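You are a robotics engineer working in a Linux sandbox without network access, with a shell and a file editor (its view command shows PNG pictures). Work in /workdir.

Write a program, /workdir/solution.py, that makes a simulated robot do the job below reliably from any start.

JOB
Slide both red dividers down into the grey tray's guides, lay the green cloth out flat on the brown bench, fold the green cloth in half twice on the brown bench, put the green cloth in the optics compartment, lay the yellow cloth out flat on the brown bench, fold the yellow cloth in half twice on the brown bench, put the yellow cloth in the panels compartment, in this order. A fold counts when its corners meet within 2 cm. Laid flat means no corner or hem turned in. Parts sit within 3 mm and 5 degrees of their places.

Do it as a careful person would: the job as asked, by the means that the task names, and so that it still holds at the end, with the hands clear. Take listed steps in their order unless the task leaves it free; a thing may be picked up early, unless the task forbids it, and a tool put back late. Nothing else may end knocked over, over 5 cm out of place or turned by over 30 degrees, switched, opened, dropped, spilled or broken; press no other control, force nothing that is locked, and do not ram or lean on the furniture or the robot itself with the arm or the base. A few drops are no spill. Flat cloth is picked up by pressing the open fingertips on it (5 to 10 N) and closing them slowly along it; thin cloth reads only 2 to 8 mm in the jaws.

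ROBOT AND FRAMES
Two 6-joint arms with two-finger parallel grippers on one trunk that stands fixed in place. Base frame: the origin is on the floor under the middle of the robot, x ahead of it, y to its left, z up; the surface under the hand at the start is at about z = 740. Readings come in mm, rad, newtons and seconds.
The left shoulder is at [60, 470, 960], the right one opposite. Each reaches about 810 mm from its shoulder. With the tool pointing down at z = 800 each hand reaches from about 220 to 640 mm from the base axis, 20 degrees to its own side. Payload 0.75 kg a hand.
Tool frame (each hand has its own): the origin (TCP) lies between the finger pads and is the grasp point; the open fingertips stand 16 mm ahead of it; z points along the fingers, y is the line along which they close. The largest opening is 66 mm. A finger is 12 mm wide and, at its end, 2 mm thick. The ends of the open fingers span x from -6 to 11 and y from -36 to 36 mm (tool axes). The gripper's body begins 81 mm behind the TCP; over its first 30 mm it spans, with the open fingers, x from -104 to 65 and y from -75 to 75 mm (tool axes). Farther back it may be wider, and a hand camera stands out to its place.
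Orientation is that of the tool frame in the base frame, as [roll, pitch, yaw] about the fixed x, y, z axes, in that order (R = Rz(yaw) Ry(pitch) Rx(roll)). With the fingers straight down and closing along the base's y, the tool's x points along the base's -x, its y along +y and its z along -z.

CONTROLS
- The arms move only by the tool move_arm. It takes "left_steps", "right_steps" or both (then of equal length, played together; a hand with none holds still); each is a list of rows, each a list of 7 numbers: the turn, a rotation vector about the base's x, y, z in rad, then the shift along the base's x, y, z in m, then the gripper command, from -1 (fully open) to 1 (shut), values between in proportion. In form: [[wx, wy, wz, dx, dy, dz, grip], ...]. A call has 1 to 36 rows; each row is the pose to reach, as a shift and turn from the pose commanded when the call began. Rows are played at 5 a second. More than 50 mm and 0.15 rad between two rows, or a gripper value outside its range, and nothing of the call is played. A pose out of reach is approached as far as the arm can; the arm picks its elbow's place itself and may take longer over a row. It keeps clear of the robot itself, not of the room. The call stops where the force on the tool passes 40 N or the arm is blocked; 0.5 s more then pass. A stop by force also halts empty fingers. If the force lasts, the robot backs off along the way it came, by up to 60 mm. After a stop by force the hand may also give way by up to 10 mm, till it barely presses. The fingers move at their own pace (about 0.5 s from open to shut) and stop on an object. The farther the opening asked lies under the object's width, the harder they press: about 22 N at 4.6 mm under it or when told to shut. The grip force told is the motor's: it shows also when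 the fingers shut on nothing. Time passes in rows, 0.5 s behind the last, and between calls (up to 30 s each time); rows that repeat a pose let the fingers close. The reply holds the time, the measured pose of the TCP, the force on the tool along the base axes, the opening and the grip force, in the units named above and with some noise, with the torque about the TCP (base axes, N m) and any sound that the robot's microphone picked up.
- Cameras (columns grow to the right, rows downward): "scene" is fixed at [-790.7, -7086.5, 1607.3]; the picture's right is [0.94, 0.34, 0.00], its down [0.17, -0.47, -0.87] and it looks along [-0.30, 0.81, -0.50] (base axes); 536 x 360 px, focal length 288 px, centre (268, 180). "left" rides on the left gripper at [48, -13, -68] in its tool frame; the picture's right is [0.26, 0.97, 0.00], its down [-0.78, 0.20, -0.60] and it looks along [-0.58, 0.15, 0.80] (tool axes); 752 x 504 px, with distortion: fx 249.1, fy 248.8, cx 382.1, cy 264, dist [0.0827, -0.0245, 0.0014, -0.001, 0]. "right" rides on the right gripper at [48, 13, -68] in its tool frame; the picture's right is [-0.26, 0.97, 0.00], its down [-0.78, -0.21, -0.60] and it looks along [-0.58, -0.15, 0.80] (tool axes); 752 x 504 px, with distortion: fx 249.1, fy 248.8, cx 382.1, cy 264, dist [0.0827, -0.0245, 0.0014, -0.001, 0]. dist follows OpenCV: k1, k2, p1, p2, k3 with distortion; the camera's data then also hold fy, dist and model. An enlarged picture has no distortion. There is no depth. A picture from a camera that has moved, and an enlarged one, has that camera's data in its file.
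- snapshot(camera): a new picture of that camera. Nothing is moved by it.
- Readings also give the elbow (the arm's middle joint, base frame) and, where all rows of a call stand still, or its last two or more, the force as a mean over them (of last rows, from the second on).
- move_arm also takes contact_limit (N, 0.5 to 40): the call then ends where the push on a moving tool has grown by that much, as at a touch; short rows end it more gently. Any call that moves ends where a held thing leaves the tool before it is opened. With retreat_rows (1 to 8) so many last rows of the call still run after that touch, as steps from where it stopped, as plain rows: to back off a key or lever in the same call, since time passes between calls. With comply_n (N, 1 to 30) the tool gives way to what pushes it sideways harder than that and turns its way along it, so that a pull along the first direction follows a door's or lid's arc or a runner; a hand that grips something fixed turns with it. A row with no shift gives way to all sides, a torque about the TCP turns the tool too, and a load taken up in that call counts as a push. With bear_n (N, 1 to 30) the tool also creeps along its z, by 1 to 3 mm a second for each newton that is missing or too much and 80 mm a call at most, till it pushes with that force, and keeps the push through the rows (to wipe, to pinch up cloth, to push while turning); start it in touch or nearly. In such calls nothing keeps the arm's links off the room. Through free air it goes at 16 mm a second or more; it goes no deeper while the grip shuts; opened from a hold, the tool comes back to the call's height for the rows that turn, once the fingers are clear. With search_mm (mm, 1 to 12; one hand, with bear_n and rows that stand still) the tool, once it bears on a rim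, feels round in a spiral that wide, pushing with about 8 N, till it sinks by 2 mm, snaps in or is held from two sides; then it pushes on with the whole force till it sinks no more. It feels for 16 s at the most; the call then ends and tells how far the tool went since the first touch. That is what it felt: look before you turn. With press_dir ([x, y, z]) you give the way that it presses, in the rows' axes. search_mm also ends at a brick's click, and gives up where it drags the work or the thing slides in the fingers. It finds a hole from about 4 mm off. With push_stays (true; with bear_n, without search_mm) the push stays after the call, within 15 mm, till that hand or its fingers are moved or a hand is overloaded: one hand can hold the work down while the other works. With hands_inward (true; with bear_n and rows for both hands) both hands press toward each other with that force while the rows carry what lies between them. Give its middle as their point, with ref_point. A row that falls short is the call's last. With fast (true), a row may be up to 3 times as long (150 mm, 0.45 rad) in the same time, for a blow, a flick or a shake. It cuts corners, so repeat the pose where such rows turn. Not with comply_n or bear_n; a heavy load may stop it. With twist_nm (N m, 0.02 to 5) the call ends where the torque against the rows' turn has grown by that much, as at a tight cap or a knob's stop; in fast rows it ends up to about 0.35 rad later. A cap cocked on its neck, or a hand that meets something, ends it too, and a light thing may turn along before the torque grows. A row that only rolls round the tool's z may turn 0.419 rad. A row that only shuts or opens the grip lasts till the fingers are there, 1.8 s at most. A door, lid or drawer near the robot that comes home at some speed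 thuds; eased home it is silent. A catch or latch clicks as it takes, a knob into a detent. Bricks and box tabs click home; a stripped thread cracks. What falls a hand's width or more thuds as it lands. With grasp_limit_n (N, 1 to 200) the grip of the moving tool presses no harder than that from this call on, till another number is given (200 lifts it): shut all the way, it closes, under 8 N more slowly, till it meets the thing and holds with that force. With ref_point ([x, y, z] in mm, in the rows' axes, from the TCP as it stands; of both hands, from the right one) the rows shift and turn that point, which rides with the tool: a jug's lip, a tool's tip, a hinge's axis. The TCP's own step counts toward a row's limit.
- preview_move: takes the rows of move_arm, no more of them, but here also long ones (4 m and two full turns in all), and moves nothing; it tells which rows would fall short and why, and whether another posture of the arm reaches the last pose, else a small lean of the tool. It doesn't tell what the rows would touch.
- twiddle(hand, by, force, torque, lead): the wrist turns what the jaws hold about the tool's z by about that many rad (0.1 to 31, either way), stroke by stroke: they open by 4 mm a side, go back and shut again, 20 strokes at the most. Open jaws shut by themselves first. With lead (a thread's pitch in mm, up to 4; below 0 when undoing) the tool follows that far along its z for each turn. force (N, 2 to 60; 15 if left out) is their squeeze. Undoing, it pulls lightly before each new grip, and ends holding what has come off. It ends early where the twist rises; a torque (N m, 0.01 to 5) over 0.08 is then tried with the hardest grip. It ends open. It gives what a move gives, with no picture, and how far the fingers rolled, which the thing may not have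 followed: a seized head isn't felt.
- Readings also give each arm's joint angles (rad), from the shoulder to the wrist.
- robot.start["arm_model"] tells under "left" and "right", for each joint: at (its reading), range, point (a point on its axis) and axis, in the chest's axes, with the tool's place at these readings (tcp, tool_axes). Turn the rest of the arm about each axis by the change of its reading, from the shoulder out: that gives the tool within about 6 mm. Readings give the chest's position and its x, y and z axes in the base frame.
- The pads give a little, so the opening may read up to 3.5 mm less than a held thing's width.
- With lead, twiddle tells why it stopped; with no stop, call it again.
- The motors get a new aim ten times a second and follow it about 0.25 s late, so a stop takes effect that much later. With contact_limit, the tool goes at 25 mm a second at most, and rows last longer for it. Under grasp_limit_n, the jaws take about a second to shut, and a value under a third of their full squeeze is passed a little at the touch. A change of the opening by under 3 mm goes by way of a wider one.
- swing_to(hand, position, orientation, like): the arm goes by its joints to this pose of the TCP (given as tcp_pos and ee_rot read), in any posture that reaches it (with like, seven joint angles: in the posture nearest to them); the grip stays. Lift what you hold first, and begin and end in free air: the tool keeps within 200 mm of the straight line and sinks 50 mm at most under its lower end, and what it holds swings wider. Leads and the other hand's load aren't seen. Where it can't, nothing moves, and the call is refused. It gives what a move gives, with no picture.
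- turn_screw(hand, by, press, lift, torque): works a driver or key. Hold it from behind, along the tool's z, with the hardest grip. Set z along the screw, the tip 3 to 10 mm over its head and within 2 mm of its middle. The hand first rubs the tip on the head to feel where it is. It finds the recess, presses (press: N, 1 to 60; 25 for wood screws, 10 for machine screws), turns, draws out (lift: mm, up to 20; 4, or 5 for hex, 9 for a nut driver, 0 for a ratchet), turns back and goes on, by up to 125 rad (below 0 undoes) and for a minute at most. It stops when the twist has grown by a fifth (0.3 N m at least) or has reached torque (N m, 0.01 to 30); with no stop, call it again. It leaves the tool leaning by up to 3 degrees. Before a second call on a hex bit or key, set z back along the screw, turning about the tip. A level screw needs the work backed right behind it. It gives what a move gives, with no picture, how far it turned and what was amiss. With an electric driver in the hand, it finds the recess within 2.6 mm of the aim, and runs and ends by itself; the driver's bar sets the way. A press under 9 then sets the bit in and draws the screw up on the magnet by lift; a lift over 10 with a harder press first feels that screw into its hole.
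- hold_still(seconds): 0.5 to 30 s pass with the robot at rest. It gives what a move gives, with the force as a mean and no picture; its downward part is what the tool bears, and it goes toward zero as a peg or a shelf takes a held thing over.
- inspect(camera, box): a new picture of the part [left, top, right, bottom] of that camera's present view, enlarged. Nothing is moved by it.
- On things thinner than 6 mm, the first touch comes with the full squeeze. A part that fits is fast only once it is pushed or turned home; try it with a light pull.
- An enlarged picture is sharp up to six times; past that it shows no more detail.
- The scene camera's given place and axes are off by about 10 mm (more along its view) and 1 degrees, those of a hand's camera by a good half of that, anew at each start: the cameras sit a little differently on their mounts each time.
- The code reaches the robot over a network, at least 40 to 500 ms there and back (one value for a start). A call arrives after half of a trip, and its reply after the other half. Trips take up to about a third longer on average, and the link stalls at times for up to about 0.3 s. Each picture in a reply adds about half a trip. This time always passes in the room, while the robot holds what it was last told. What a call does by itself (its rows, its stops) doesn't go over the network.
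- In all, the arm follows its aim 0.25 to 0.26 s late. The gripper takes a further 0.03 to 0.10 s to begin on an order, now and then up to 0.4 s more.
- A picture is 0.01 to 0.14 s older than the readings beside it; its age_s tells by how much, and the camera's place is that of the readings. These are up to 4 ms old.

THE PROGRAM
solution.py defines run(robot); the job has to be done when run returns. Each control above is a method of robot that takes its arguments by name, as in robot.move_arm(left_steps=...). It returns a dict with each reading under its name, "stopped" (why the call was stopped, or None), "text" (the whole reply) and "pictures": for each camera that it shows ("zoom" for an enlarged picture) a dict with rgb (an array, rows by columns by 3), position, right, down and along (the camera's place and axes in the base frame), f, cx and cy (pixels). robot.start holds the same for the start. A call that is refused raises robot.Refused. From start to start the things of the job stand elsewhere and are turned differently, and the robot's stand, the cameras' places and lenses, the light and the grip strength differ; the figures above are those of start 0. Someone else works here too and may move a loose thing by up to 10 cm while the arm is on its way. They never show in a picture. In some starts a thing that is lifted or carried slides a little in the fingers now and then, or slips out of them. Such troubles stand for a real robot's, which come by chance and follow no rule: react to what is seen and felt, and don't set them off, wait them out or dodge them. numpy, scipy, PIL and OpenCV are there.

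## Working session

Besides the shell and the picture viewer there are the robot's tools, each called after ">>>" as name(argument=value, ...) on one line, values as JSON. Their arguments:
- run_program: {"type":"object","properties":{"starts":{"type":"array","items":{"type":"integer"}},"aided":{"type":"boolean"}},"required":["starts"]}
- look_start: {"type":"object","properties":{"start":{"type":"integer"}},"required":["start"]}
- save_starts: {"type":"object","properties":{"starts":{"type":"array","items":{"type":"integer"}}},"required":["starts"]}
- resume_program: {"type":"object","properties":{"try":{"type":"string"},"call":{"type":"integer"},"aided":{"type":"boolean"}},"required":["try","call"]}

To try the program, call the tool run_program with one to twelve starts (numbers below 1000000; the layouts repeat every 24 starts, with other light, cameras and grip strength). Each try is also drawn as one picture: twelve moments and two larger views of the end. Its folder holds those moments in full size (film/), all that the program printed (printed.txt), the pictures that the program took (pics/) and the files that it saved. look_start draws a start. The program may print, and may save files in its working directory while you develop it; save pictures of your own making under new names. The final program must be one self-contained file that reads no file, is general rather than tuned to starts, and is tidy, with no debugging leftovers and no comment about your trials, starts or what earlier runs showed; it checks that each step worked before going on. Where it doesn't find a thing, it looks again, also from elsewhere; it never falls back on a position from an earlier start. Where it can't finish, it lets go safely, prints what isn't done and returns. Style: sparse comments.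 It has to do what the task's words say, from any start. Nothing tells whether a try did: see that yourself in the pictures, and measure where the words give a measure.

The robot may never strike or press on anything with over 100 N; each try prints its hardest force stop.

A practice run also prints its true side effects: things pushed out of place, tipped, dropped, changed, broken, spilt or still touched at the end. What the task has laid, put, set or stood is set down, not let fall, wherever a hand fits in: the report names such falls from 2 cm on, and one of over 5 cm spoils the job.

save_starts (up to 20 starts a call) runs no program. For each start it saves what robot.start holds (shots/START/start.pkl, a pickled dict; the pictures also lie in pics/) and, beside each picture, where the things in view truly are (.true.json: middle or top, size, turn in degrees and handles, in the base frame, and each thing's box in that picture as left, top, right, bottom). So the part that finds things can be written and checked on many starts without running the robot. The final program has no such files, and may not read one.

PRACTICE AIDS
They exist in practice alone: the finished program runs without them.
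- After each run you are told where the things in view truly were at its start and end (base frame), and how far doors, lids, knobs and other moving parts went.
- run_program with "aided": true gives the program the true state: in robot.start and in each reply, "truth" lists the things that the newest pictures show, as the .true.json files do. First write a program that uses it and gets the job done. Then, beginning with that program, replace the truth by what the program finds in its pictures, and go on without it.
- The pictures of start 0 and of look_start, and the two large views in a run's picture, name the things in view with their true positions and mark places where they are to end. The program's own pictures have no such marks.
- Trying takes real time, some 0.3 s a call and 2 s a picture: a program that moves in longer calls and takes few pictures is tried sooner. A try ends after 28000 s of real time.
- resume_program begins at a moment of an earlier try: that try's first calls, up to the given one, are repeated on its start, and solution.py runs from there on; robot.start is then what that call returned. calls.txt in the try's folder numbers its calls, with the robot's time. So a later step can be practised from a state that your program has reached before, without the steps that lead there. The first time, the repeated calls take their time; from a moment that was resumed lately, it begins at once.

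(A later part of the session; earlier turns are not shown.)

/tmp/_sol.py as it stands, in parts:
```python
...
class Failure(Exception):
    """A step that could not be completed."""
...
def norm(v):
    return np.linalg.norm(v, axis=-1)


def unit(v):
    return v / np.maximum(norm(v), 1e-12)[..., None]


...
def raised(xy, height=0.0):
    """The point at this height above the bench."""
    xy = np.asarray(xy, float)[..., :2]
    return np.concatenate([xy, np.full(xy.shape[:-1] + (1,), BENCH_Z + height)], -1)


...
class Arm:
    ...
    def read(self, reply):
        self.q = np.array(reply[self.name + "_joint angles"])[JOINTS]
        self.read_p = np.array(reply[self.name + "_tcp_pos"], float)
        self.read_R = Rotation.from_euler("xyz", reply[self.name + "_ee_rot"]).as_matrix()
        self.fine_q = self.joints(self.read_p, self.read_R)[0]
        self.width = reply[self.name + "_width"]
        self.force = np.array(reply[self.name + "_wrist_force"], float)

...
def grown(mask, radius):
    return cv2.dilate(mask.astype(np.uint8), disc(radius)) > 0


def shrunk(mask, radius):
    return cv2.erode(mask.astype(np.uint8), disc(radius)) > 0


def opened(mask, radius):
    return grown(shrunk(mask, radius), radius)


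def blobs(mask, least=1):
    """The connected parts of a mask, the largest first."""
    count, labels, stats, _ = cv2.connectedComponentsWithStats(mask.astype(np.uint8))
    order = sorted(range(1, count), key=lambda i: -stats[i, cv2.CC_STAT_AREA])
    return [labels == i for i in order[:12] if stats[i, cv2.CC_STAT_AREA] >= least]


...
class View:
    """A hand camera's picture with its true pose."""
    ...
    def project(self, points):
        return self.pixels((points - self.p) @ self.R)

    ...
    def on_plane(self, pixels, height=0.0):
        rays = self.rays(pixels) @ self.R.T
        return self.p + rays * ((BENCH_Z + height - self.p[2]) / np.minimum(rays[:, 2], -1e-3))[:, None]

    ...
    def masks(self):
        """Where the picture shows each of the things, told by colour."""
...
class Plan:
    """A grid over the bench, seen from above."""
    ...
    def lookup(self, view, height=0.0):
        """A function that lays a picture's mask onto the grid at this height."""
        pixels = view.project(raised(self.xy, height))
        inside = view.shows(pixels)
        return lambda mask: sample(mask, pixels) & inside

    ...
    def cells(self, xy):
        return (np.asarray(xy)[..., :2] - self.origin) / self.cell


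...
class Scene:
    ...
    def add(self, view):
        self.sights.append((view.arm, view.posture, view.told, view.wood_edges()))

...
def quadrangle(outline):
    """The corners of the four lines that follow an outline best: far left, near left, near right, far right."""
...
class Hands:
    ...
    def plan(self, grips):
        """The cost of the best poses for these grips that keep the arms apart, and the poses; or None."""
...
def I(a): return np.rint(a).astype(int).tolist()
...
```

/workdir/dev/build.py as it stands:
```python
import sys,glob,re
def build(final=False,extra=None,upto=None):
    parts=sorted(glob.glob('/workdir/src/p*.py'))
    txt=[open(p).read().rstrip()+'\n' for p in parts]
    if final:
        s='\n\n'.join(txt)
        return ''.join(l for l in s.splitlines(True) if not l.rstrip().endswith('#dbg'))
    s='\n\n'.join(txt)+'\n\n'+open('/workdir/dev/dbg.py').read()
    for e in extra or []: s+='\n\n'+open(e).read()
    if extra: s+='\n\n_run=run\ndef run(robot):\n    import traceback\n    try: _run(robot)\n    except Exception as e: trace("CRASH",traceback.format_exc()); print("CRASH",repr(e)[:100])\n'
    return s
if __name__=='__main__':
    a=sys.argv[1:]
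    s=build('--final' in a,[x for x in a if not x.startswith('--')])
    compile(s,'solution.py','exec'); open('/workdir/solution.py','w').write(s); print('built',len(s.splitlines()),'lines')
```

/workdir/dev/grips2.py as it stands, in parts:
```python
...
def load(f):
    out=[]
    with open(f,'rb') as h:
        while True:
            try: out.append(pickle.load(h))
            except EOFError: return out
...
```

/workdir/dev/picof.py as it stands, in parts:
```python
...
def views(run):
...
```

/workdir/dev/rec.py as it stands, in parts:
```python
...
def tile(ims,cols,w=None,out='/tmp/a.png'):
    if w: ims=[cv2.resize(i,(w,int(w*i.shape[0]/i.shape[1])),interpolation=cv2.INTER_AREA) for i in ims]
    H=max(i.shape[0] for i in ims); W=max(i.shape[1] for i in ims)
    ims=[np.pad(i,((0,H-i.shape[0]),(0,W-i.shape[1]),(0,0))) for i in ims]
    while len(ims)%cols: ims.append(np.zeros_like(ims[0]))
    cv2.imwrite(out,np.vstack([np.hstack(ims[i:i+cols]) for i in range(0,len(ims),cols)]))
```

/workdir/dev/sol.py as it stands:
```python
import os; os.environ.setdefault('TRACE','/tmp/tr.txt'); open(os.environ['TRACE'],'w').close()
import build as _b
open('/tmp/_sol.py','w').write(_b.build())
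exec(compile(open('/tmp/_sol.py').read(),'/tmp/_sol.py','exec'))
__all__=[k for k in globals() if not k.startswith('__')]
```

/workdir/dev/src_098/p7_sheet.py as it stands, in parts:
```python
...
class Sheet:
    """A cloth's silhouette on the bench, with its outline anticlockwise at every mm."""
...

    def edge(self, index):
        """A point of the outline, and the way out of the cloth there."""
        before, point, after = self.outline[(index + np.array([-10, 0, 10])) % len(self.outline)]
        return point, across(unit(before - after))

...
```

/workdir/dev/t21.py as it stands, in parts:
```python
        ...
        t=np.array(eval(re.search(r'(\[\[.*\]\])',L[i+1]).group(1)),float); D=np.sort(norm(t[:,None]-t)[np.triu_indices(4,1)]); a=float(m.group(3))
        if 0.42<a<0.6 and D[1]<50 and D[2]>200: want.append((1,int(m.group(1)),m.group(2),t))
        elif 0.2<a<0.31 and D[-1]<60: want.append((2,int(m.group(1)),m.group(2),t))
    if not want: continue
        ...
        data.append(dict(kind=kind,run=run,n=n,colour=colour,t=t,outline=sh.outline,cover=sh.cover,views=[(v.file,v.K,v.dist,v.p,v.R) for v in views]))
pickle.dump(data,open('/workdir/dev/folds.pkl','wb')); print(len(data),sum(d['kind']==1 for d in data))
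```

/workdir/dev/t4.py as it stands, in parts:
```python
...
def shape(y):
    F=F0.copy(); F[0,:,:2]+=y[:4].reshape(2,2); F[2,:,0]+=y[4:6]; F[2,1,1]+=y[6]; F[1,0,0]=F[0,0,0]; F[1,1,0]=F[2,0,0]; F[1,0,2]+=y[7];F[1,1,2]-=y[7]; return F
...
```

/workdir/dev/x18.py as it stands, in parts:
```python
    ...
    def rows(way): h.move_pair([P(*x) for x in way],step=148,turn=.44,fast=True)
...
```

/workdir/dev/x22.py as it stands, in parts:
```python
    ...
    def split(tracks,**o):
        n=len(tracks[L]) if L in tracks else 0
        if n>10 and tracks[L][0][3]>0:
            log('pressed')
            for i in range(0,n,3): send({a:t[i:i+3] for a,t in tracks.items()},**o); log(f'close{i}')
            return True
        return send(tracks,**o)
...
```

View /tmp/a.png

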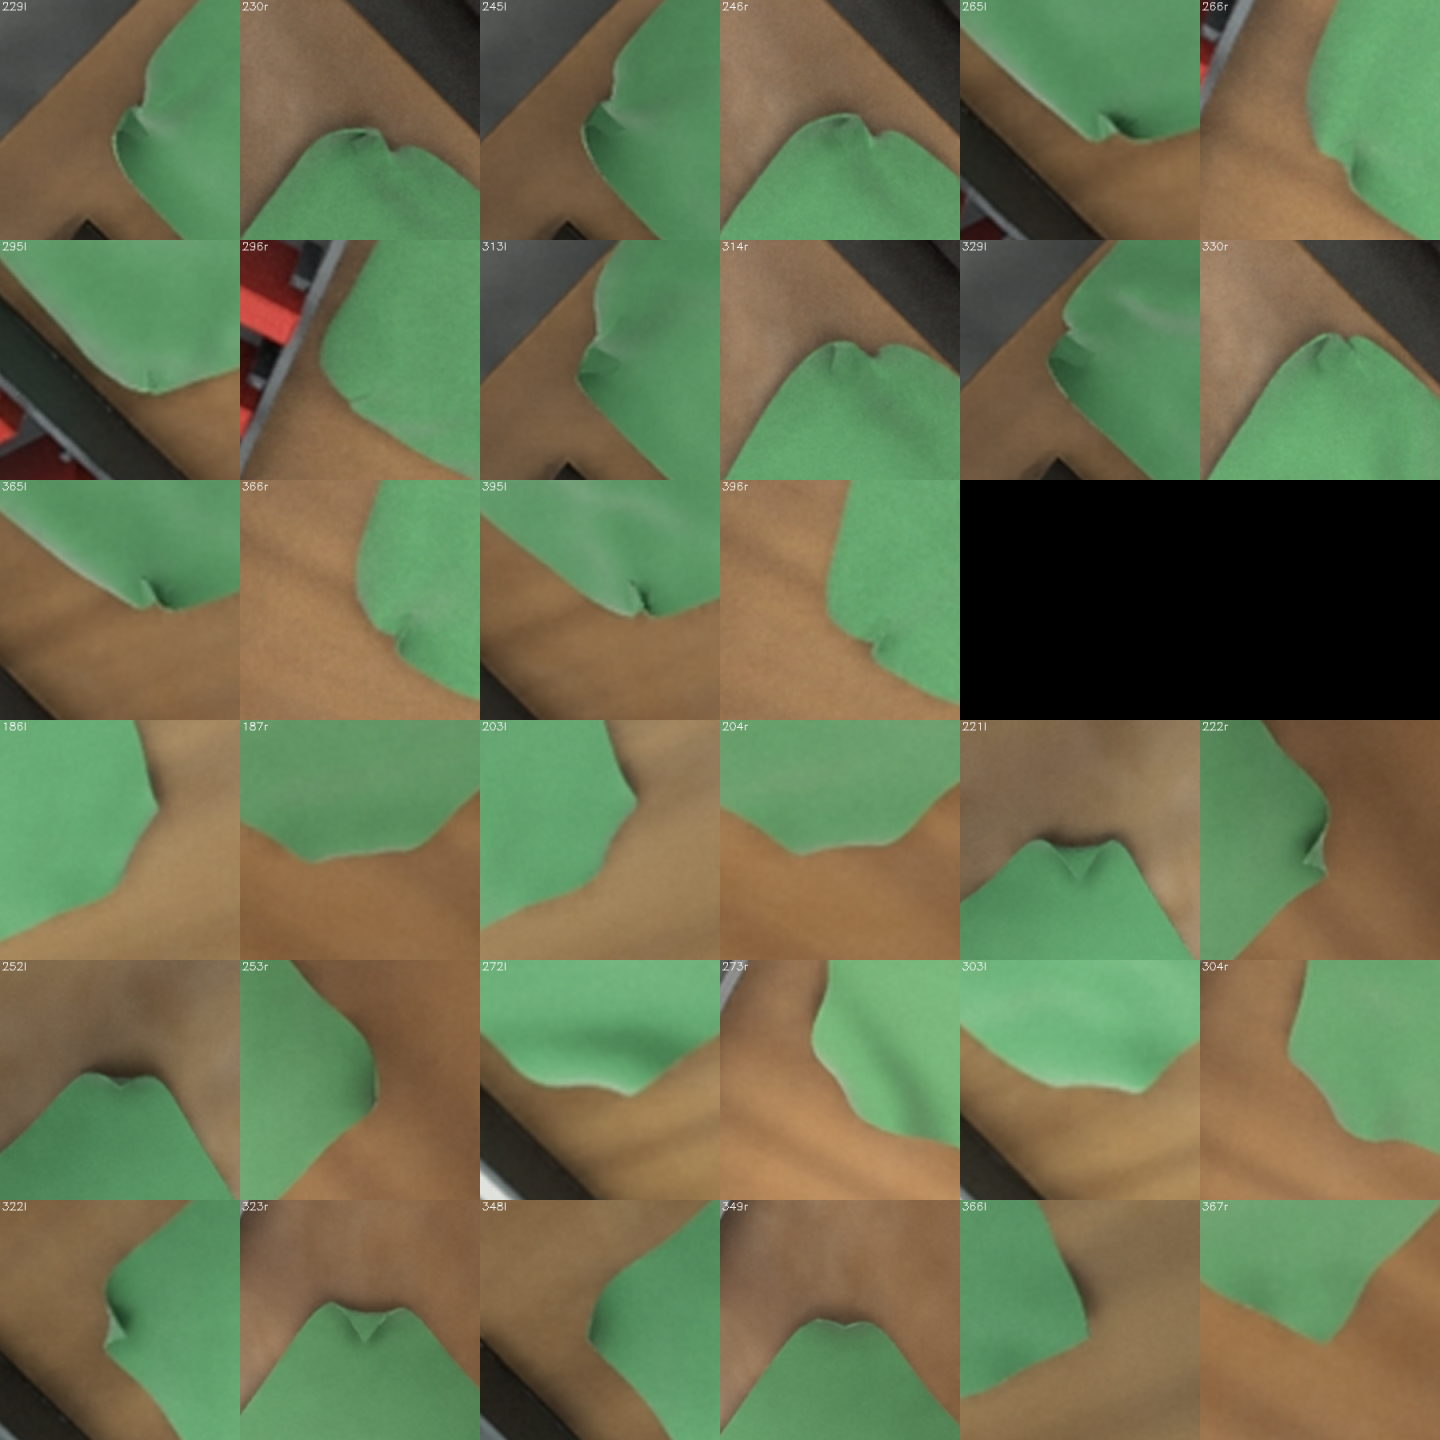

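```bash
cd /workdir/dev && cat > t25.py <<'E'
import glob,re,numpy as np
for d in sorted(glob.glob('/workdir/runs/*/out.txt')):
    run=d.split('/')[-2]
    if int(run[:3])<79: continue
    L=open(d).read().splitlines()
    def T(l): return np.array(eval(re.search(r'(\[\[.*\]\])',l).group(1)),float)
    for i,l in enumerate(L):
        if '] turned' not in l: continue
        try:
            drawn=next(x for x in L[i::-1] if '] drawn' in x); f1=next((x for x in L[i::-1] if '   truth' in x)); fin=next(x for x in L[i:] if '   truth' in x)
        except StopIteration: continue
        a,b,c,e=T(f1),T(drawn),T(l),T(fin); o=np.argsort(-a[:,1]); l1,l2=sorted(o[:2],key=lambda k:a[k,2]); r4,r3=sorted(o[2:],key=lambda k:a[k,2])
        ref=b[[l1,l2]].mean(0)*[1,1,0]; ref[1]=b[[l1,l2],1].max()
        s=lambda p:str(np.rint(p).astype(int).tolist()).replace(', ',',')
        print(f"{run:12s} F1 L{s(a[l2]-a[l1]):12s} R{s(a[r3]-a[r4]):12s} | drawn {s(b[[l1,l2]]-ref):24s} | turned {s(c[[r3,r4]]-ref):26s} | end {s(e[[l1,l2,r3,r4]]-ref)} max {np.linalg.norm(e[:,None]-e,axis=-1).max():.0f}")
E
python3 t25.py
```

```text
080_start1   F1 L[-4,1,5]     R[5,6,8]      | drawn [[2,-2,2],[-2,0,6]]      | turned [[10,7,27],[12,-10,35]]    | end [[0,7,1],[-2,10,4],[6,14,6],[8,7,24]] max 24
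081_start12  F1 L[-3,-3,0]    R[0,7,4]      | drawn [[2,0,1],[-2,-4,1]]      | turned [[4,12,16],[6,6,15]]       | end [[0,10,1],[-2,6,1],[-2,14,1],[0,8,3]] max 8
082_start3   F1 L[0,10,2]     R[4,20,7]     | drawn [[0,-10,5],[0,0,7]]      | turned [[4,15,11],[-3,2,17]]      | end [[1,-8,2],[1,3,1],[-4,15,1],[-6,10,5]] max 24
087_start1   F1 L[-1,11,4]    R[1,12,8]     | drawn [[1,-8,1],[-1,0,5]]      | turned [[2,6,12],[17,7,30]]       | end [[-1,-5,1],[-2,4,4],[-3,5,5],[7,3,22]] max 24
088_start3   F1 L[0,4,1]      R[3,13,5]     | drawn [[0,-3,5],[0,0,7]]       | turned [[8,6,5],[2,-12,11]]       | end [[-2,2,2],[-2,6,3],[2,6,4],[-2,-9,7]] max 16
089_start1   F1 L[6,-1,6]     R[6,5,8]      | drawn [[2,0,5],[-2,-15,7]]     | turned [[18,4,6],[-68,-129,-9]]   | end [[4,8,3],[2,0,4],[16,7,4],[-68,-127,-9]] max 158
089_start1   F1 L[-2,-6,1]    R[0,-3,1]     | drawn [[0,0,7],[0,-6,8]]       | turned [[2,6,24],[4,3,20]]        | end [[-8,19,2],[-8,15,3],[-6,24,7],[-10,15,5]] max 10
090_start11  F1 L[9,5,3]      R[-2,-5,0]    | drawn [[-4,-5,1],[4,0,4]]      | turned [[7,-9,34],[11,-5,33]]     | end [[-4,-1,1],[3,7,2],[-1,9,7],[3,12,7]] max 16
090_start11  F1 L[1,2,2]      R[1,4,7]      | drawn [[0,-2,1],[0,0,2]]       | turned [[16,15,6],[16,4,22]]      | end [[2,-3,1],[4,1,1],[6,16,1],[20,7,8]] max 22
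090_start4   F1 L[0,3,2]      R[3,1,4]      | drawn [[0,-1,1],[0,0,2]]       | turned [[10,7,1],[70,-42,23]]     | end [[4,1,1],[4,-1,3],[10,6,1],[72,-54,14]] max 88
090_start4   F1 L[3,1,2]      R[-4,9,1]     | drawn [[-2,-1,1],[2,0,3]]      | turned [[71,-41,2],[-4,6,2]]      | end [[-1,1,1],[2,2,1],[73,-43,2],[-8,0,2]] max 92
090_start7   F1 L[2,-3,2]     R[-1,-1,3]    | drawn [[-1,0,3],[1,-5,4]]      | turned [[8,16,19],[3,-6,12]]      | end [[6,12,1],[7,8,2],[9,20,5],[2,-3,8]] max 24
096_start12  F1 L[-1,-3,0]    R[-1,7,1]     | drawn [[1,0,1],[-1,-4,1]]      | turned [[6,-2,30],[3,-16,19]]     | end [[1,-3,1],[-1,-6,1],[-5,2,1],[0,-3,3]] max 9
097_start12  F1 L[-1,-3,0]    R[-1,7,1]     | drawn [[0,0,1],[0,-3,1]]       | turned [[12,3,31],[10,-13,25]]    | end [[-2,3,1],[-2,-2,1],[-4,8,2],[0,-1,3]] max 10
098_start30  F1 L[9,-12,11]   R[-3,2,7]     | drawn [[-4,0,2],[4,-13,13]]    | turned [[4,9,16],[6,-6,37]]       | end [[-4,0,2],[0,-10,8],[-4,14,1],[-2,11,11]] max 25
098_start37  F1 L[3,4,1]      R[-24,-4,5]   | drawn [[-2,-5,5],[2,0,5]]      | turned [[10,-4,43],[36,-19,41]]   | end [[-2,-5,3],[0,0,3],[8,5,12],[38,-7,8]] max 39
098_start46  F1 L[1,-2,7]     R[1,-4,0]     | drawn [[9,0,1],[-9,-54,2]]     | turned [[-9,-79,84],[-62,-193,17]] | end [[10,-2,1],[-9,-57,3],[-10,-90,7],[-55,-199,25]] max 209
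```

```bash
cd /workdir/dev && sed -i 's/D\[-1\]<60/D[-1]<110 and D[0]<20/; s/D\[1\]<50 and D\[2\]>200/D[1]<70 and D[2]>190/' t21.py && python3 t21.py && cat > t26.py <<'E'
import sol,pickle,numpy as np,sys,cv2,rec
from sol import *
data=pickle.load(open('folds.pkl','rb'))
def mk(v):
    w=View.__new__(View); w.rgb=cv2.imread(v[0])[...,::-1].copy(); w.K,w.dist,w.p,w.R=v[1:]; return w
ims=[]; seen=set(); items=[]
for d in data:
    key=tuple((d['t']//4).ravel())
    if d['kind']!=2 or key in seen or int(d['run'][:3])<64 or abs(d['cover']-.255)>.02: continue
    seen.add(key); items.append((norm(d['t'][:,None]-d['t']).max(),d))
for D,d in sorted(items,key=lambda a:a[0]):
    q=quadrangle(d['outline']); v=mk(d['views'][0]); plan=Plan(q.mean(0),80,.6)
    px=v.project(raised(plan.xy,4)).astype(np.float32)
    im=cv2.remap(v.rgb[...,::-1],px[...,0],px[...,1],cv2.INTER_CUBIC)
    g=cv2.GaussianBlur(np.log(im.astype(np.float32).sum(2)+20),(0,0),1.0); gr=np.hypot(*np.gradient(g))/.6
    e=cv2.cvtColor(np.clip(gr*255/0.05,0,255).astype(np.uint8),cv2.COLOR_GRAY2BGR)
    for k in (im,e):
        for p in d['t']:
            c=plan.cells(v.on_plane(v.project((p+[0,0,740])[None]),4)[0]); cv2.circle(k,tuple(int(x) for x in c),2,(0,0,255),1)
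        k=np.ascontiguousarray(np.rot90(k[::-1],1)); cv2.putText(k,f"{d['run']} {D:.0f}",(2,12),0,0.4,(255,255,255),1); ims.append(k)
print(len(ims)); rec.tile(ims,6)
E
python3 t26.py
```

```text
97 57
40
```

View /tmp/a.png

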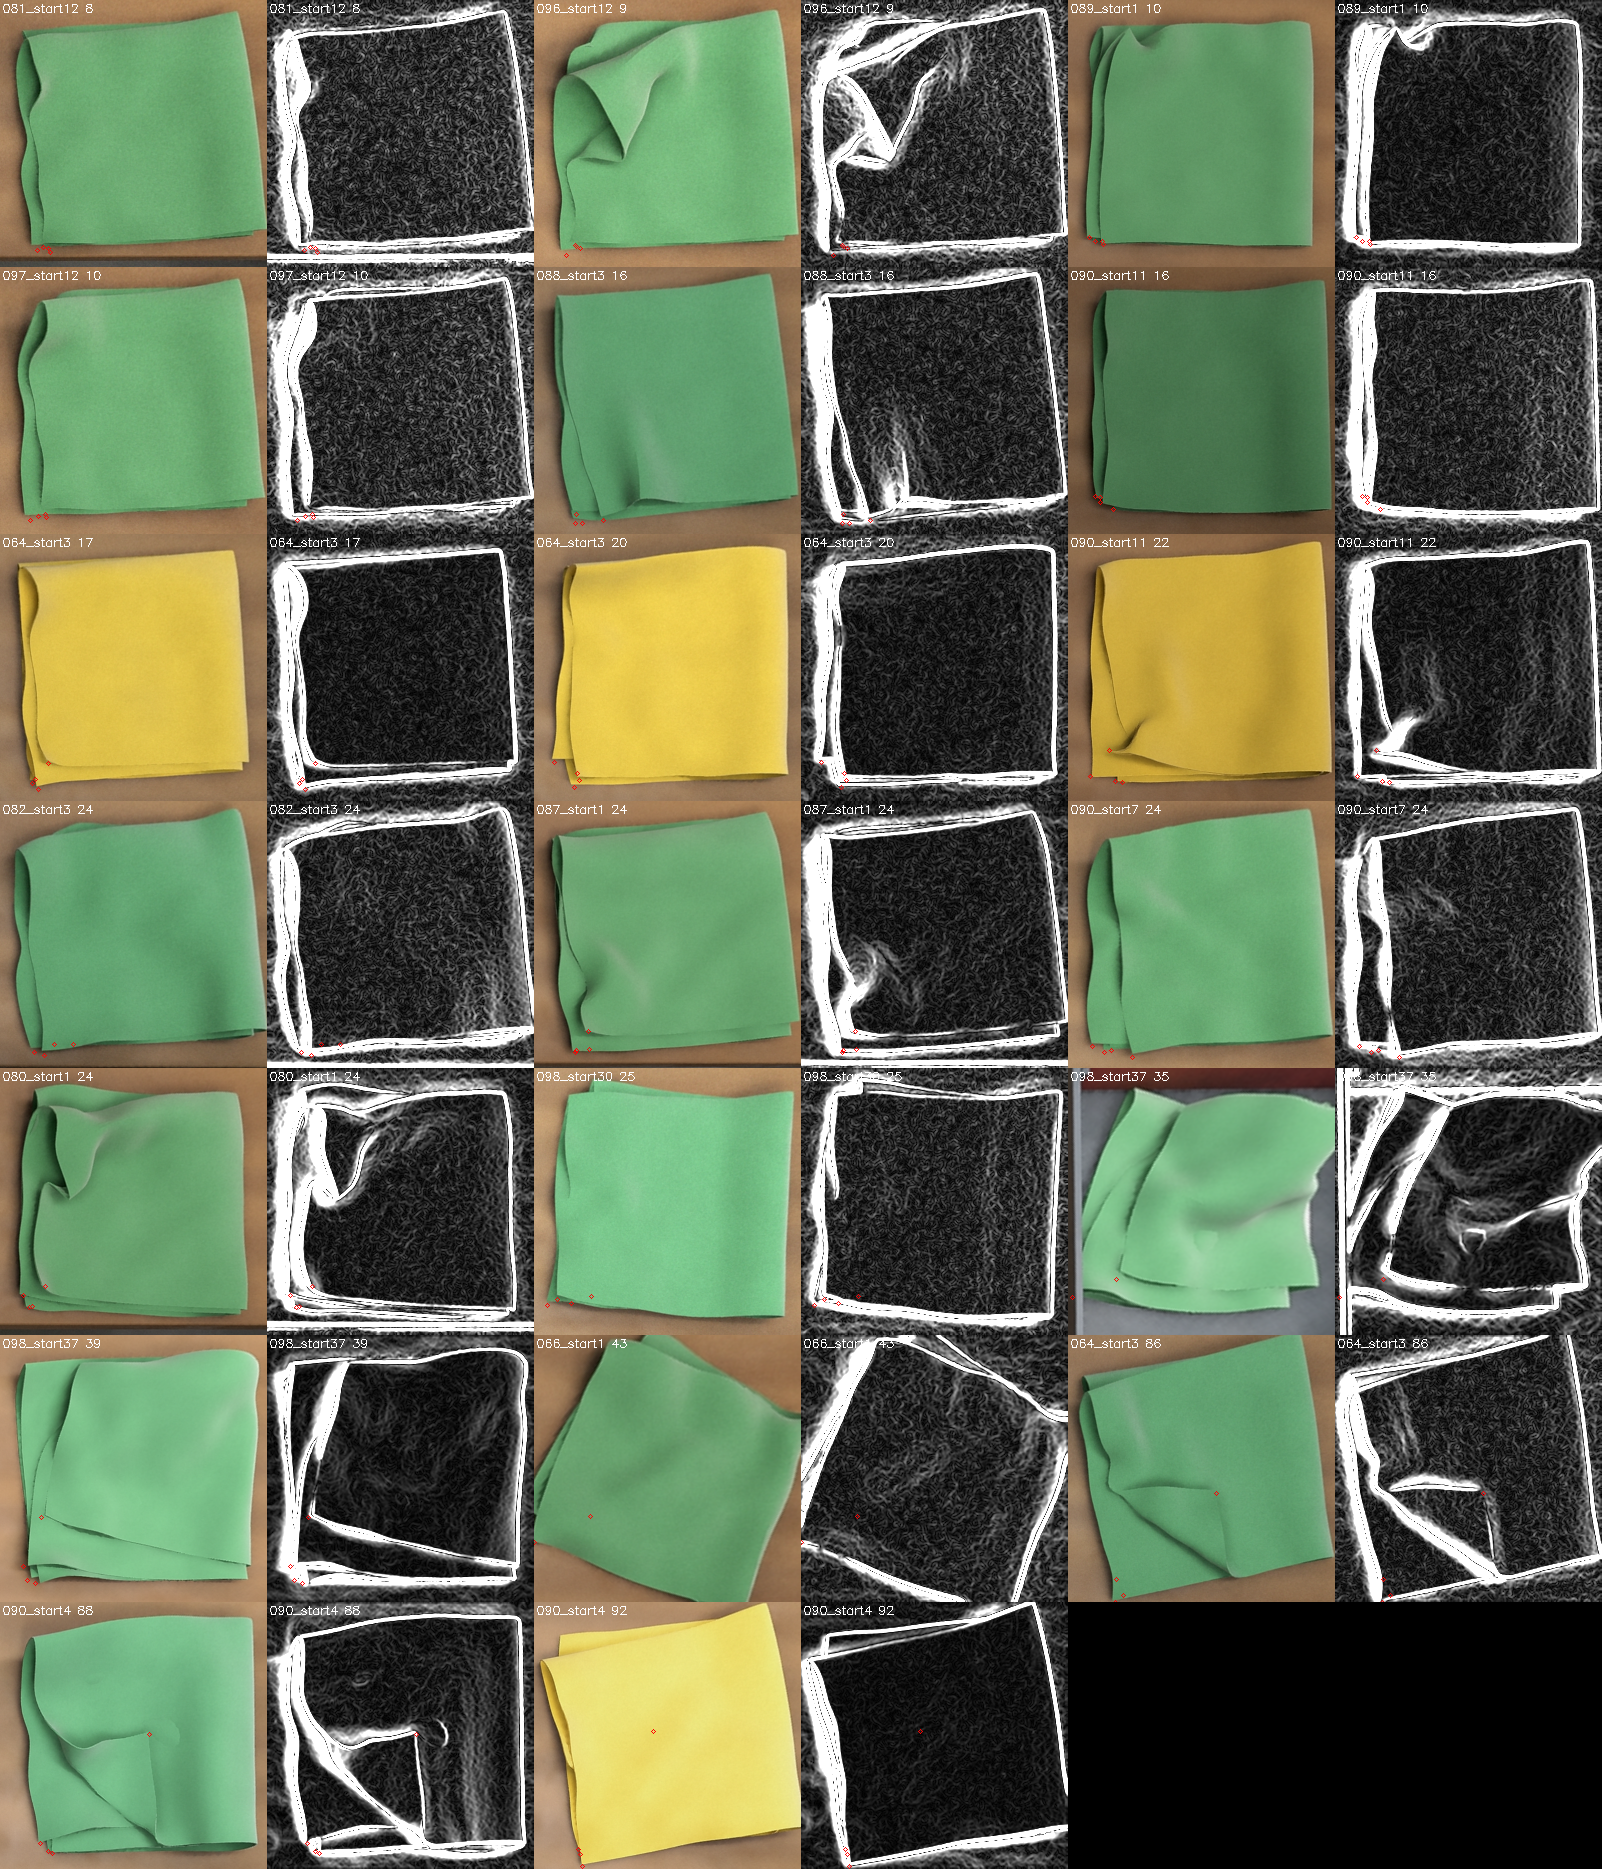

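```bash
cd /workdir && python3 - <<'E'
def sub(f,a,b):
    s=open(f).read(); assert s.count(a)==1,(f,a,s.count(a)); open(f,'w').write(s.replace(a,b))
sub('src/p7_sheet.py','''    def edge(self, index):''','''    def recess(self, index):
        """A near corner of the folded cloth, the way out there, and the step to it from the top layer's corner.

        The top layer is the smooth face that the shadows of its edges part from the layers below.
        """
        corners, view = quadrangle(self.outline), self.views[index - 1]
        outward = unit(unit(corners[index] - corners[[index - 1, index + 1]]).sum(0))
        plan = Plan(corners[index] - 65 * outward, 65, 0.6)
        pixels = view.project(raised(plan.xy, 3)).astype(np.float32)
        shade = cv2.remap(np.log(view.rgb.sum(2, dtype=np.float32) + 20), pixels[..., 0], pixels[..., 1], cv2.INTER_CUBIC)
        slope = np.hypot(*np.gradient(cv2.GaussianBlur(shade, (0, 0), 1.0), plan.cell))
        cloth = plan.lookup(view, 3)(view.masks()[self.colour])
        smooth = shrunk(cloth & ~grown(opened(slope > max(THR, 5 * np.median(slope[cloth])), 0), 0), RAD / plan.cell)
        if not smooth.any():
            raise Failure(f"the {self.colour} cloth is rumpled")
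        outer, top = (xy[np.argmax(xy @ outward)] for xy in (plan.xy[shrunk(cloth, 4 / plan.cell)], plan.xy[blobs(smooth)[0]]))
        return outer + 4 * 1.41 * outward, outward, outer - top - (1.5 + RAD - 4) * 1.41 * outward

    def edge(self, index):''')
E
cd dev && cat > t27.py <<'E'
import sol,pickle,numpy as np,sys,cv2,rec
from sol import *
data=pickle.load(open('folds.pkl','rb'))
def mk(v):
    w=View.__new__(View); w.rgb=cv2.imread(v[0])[...,::-1].copy(); w.K,w.dist,w.p,w.R=v[1:]; w.known_masks=None; w.fingers=lambda m: np.zeros(w.rgb.shape[:2],bool); return w
seen=set(); rows=[]
for d in data:
    key=tuple((d['t']//4).ravel())
    if key in seen or int(d['run'][:3])<64 or abs(d['cover']*2**d['kind']-1.02)>.08: continue
    seen.add(key); sh=Sheet.__new__(Sheet); sh.outline,sh.colour,sh.views=d['outline'],d['colour'],[mk(v) for v in d['views']]
    t=d['t']; o=np.argsort(-t[:,1])
    for k in ((1,2) if d['kind']==1 else (1,)):
        p=t if d['kind']==2 else t[o[:2] if k==1 else o[2:]]; p=p[np.argsort(p[:,2])]
        out=[]
        for sol.THR,sol.RAD in ((.02,4),(.03,4),(.045,4),(.03,6)):
            r=sh.recess(k)[2]; out.append(f"{str(I(r)):10s}{norm(r):3.0f}")
        rows.append((d['kind'],norm(p[:,None]-p).max(),f"{d['run']:12s}{d['n']:4d} {k} {str(I(p[-1]-p[0])):14s} "+' | '.join(out)))
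for r in sorted(rows):
    if r[0]==2 or r[1]>8 or max(int(x.split()[-1]) for x in r[2].split('|'))>9: print(r[0],f"{r[1]:3.0f}",r[2].replace(', ',','))
print(len(rows))
E
python3 t27.py
```

```text
1   8 081_start12   29 2 [0,7,4]      [-2,-6]    6 | [-2,-6]    6 | [-2,-6]    6 | [-2,-6]    6
1   8 090_start11  642 2 [1,4,7]      [-2,-6]    6 | [-2,-6]    6 | [-2,-6]    6 | [-3,-7]    7
1   9 089_start1    35 1 [6,-1,6]     [-6,2]     7 | [-6,2]     7 | [-6,2]     7 | [-7,2]     7
1   9 064_start9   259 1 [8,-1,3]     [-5,1]     5 | [-5,1]     5 | [-5,1]     5 | [-5,1]     5
1   9 069_start1    22 1 [5,3,7]      [-5,-2]    6 | [-4,-1]    5 | [-4,-2]    5 | [-5,-2]    5
1   9 091_start3    30 2 [5,0,8]      [-6,1]     6 | [-6,1]     6 | [-6,1]     6 | [-7,2]     8
1  10 090_start4   402 2 [-4,9,1]     [4,-13]   13 | [4,-13]   14 | [4,-12]   13 | [4,-14]   15
1  10 082_start3    22 1 [0,10,2]     [0,0]      1 | [0,0]      1 | [0,0]      1 | [0,-1]     1
1  10 064_start3   346 2 [-9,3,4]     [-1,0]     1 | [0,0]      1 | [0,0]      1 | [-2,1]     2
1  10 068_start12   29 2 [1,10,3]     [-2,-8]    8 | [-2,-8]    8 | [-2,-8]    8 | [-3,-8]    9
1  11 064_start3   630 1 [10,-3,2]    [-9,2]     9 | [-9,2]     9 | [-8,2]     8 | [-10,1]   10
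1  11 090_start11  488 1 [9,5,3]      [-9,-2]    9 | [-9,-2]    9 | [-9,-2]    9 | [-9,-1]    9
1  11 064_start3   510 1 [-4,0,10]    [-8,1]     8 | [-8,1]     8 | [-6,1]     6 | [-12,2]   12
1  11 090_start7   536 1 [2,-8,7]     [-3,9]     9 | [-3,9]     9 | [-3,9]     9 | [-4,9]    10
1  11 079_start1    22 1 [5,6,8]      [0,0]      0 | [0,0]      0 | [0,0]      0 | [0,0]      1
1  11 080_start1    22 2 [5,6,8]      [-5,-6]    7 | [-5,-6]    7 | [-5,-6]    7 | [-5,-6]    7
1  11 089_start1    35 2 [6,5,8]      [-5,-3]    6 | [-5,-3]    6 | [-5,-3]    6 | [-6,-3]    6
1  11 069_start1    22 2 [4,7,8]      [-6,-6]    8 | [-6,-6]    8 | [-6,-6]    8 | [-6,-5]    8
1  12 090_start7   784 1 [-2,11,3]    [0,0]      0 | [0,0]      0 | [0,0]      0 | [-1,1]     2
1  12 087_start1    22 1 [-1,11,4]    [0,0]      0 | [0,0]      0 | [0,0]      0 | [0,0]      0
1  12 098_start30  612 2 [3,11,3]     [-4,-10]  11 | [-3,-10]  10 | [-2,-10]  10 | [-5,-9]   11
1  12 090_start7   644 1 [0,-10,7]    [0,9]      9 | [0,9]      9 | [-1,9]     9 | [-1,8]     9
1  12 070_start3    29 1 [-5,-11,2]   [0,0]      0 | [0,0]      0 | [0,0]      0 | [0,0]      0
1  13 064_start12  238 1 [-6,5,11]    [-2,-3]    4 | [-2,-3]    4 | [-2,-3]    4 | [-2,-3]    4
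1  14 079_start1    22 2 [4,11,8]     [-4,-10]  11 | [-4,-10]  11 | [-4,-10]  11 | [-5,-10]  11
1  14 088_start3    40 2 [3,13,5]     [-5,-10]  11 | [-4,-10]  11 | [-4,-10]  11 | [-4,-10]  11
1  14 087_start1    22 2 [1,12,8]     [0,-11]   11 | [0,-11]   11 | [0,-11]   11 | [-1,-11]  11
1  16 064_start9   259 2 [13,0,9]     [-13,0]   13 | [-13,0]   13 | [-13,0]   13 | [-13,0]   13
1  17 064_start3   191 1 [15,4,6]     [-28,-20] 35 | [-28,-20] 35 | [-16,-5]  17 | [-28,-20] 35
1  17 064_start3   630 2 [14,-3,9]    [-12,0]   12 | [-12,0]   12 | [-12,0]   12 | [-12,-2]  12
1  17 064_start9   413 1 [17,1,3]     [-16,1]   16 | [-16,1]   16 | [0,0]      1 | [-16,1]   16
1  18 064_start1   238 1 [-8,0,16]    [-9,-2]    9 | [-9,-2]    9 | [-6,-2]    6 | [-10,-1]  10
1  18 066_start1    20 2 [4,15,9]     [-4,-14]  15 | [-4,-14]  15 | [-5,-13]  14 | [-6,-13]  14
1  19 098_start30  227 1 [9,-12,11]   [-11,12]  16 | [-11,12]  16 | [-11,12]  16 | [-11,11]  15
1  19 064_start3   510 2 [16,7,8]     [-17,6]   18 | [-16,6]   17 | [-15,6]   16 | [-19,5]   20
1  20 070_start3    29 2 [1,18,8]     [-3,-16]  17 | [-3,-16]  17 | [-4,-16]  16 | [-5,-15]  16
1  20 091_start3    30 1 [-19,-5,5]   [1,0]      1 | [1,0]      1 | [1,0]      1 | [1,1]      1
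1  21 098_start30  680 2 [13,12,12]   [-2,-18]  18 | [1,-19]   19 | [0,-18]   18 | [-4,-15]  15
1  22 082_start3    22 2 [4,20,7]     [-6,-18]  19 | [-6,-18]  19 | [-5,-19]  19 | [-6,-18]  19
1  24 090_start2   222 2 [15,-19,0]   [1,-4]     4 | [1,-4]     4 | [0,-2]     2 | [2,-4]     5
1  25 098_start37  281 2 [-24,-4,5]   [0,0]      0 | [0,0]      0 | [0,0]      0 | [0,-1]     1
1  26 066_start1    20 1 [-20,-15,6]  [1,0]      1 | [1,0]      1 | [1,0]      1 | [2,0]      2
1  26 073_start1    36 2 [4,25,7]     [-5,-22]  23 | [-5,-22]  23 | [-5,-22]  23 | [-6,-22]  22
1  28 064_start1   238 2 [27,-6,1]    [2,0]      2 | [2,0]      2 | [2,0]      2 | [2,0]      2
1  28 090_start7   784 2 [-12,24,8]   [7,-18]   19 | [7,-18]   19 | [8,-18]   20 | [7,-17]   19
1  37 064_start9   413 2 [21,6,30]    [0,-1]     1 | [0,-1]     1 | [0,-1]     1 | [-4,-21]  22
1  44 098_start37  567 2 [5,42,13]    [-12,-31] 33 | [-12,-31] 33 | [-12,-30] 32 | [-12,-31] 33
1  50 064_start12  238 2 [-50,5,3]    [0,0]      0 | [0,0]      0 | [0,1]      1 | [0,1]      1
1  63 073_start1    36 1 [-50,-39,3]  [0,-1]     1 | [0,-1]     1 | [0,-2]     2 | [0,-2]     2
1  67 090_start2   222 1 [-54,-39,8]  [0,1]      1 | [0,1]      1 | [0,1]      1 | [0,1]      2
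1  69 098_start37  567 1 [-58,-37,6]  [-55,-36] 66 | [-55,-36] 66 | [1,0]      1 | [-56,-35] 66
2   8 081_start12   51 1 [1,-6,2]     [0,6]      6 | [0,6]      6 | [0,6]      6 | [-1,8]     8
2   9 096_start12   27 1 [5,-5,2]     [-6,0]     6 | [-6,0]     6 | [-6,0]     6 | [-4,5]     6
2  10 089_start1   187 1 [2,5,5]      [3,9]      9 | [3,9]      9 | [4,9]      9 | [3,9]      9
2  10 097_start12   28 1 [2,1,2]      [-2,11]   11 | [-2,11]   11 | [-2,11]   11 | [-4,12]   12
2  16 088_start3    62 1 [1,-11,5]    [-1,17]   17 | [-1,17]   17 | [-1,17]   17 | [-10,14]  17
2  16 090_start11  515 1 [3,10,6]     [4,5]      7 | [4,5]      7 | [4,5]      7 | [4,5]      7
2  17 064_start3   370 1 [10,-6,12]   [-13,7]   15 | [-13,7]   15 | [-13,7]   15 | [-14,6]   15
2  20 064_start3   654 1 [3,0,11]     [-4,4]     6 | [-4,4]     6 | [-4,4]     6 | [-4,4]     6
2  22 090_start11  670 1 [18,10,7]    [-13,25]  28 | [-13,25]  28 | [-13,24]  28 | [-13,27]  29
2  24 082_start3    49 1 [-2,-5,4]    [1,9]      9 | [1,9]      9 | [1,9]      9 | [1,9]      9
2  24 087_start1    43 1 [8,8,21]     [-11,8]   14 | [-11,8]   14 | [-11,8]   13 | [-11,8]   14
2  24 090_start7   408 1 [-4,-15,7]   [6,24]    24 | [6,24]    24 | [1,0]      1 | [5,24]    24
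2  24 080_start1    42 1 [8,0,23]     [-10,10]  14 | [-10,10]  14 | [-10,10]  14 | [-10,10]  14
2  25 098_start30  247 1 [2,-3,10]    [-3,5]     6 | [-3,5]     6 | [-3,5]     6 | [-3,5]     6
2  35 098_start37  324 1 [1,-4,8]     [-6,-3]    7 | [-6,-3]    7 | [-6,-3]    7 | [-14,22]  27
2  39 098_start37  302 1 [7,5,9]      [-35,9]   36 | [-35,9]   36 | [-7,-1]    8 | [-34,10]  36
2  43 066_start1    37 1 [-17,37,8]   [0,0]      0 | [0,0]      0 | [0,0]      0 | [-1,0]     1
2  86 064_start3   218 1 [59,-51,11]  [-49,16]  52 | [-49,16]  52 | [-49,16]  52 | [-49,16]  52
2  88 090_start4   275 1 [62,-60,13]  [-4,65]   65 | [-4,65]   65 | [-4,65]   65 | [-4,66]   66
2  92 090_start4   429 1 [74,-44,1]   [0,1]      1 | [0,1]      1 | [0,1]      1 | [-1,1]     2
96
```

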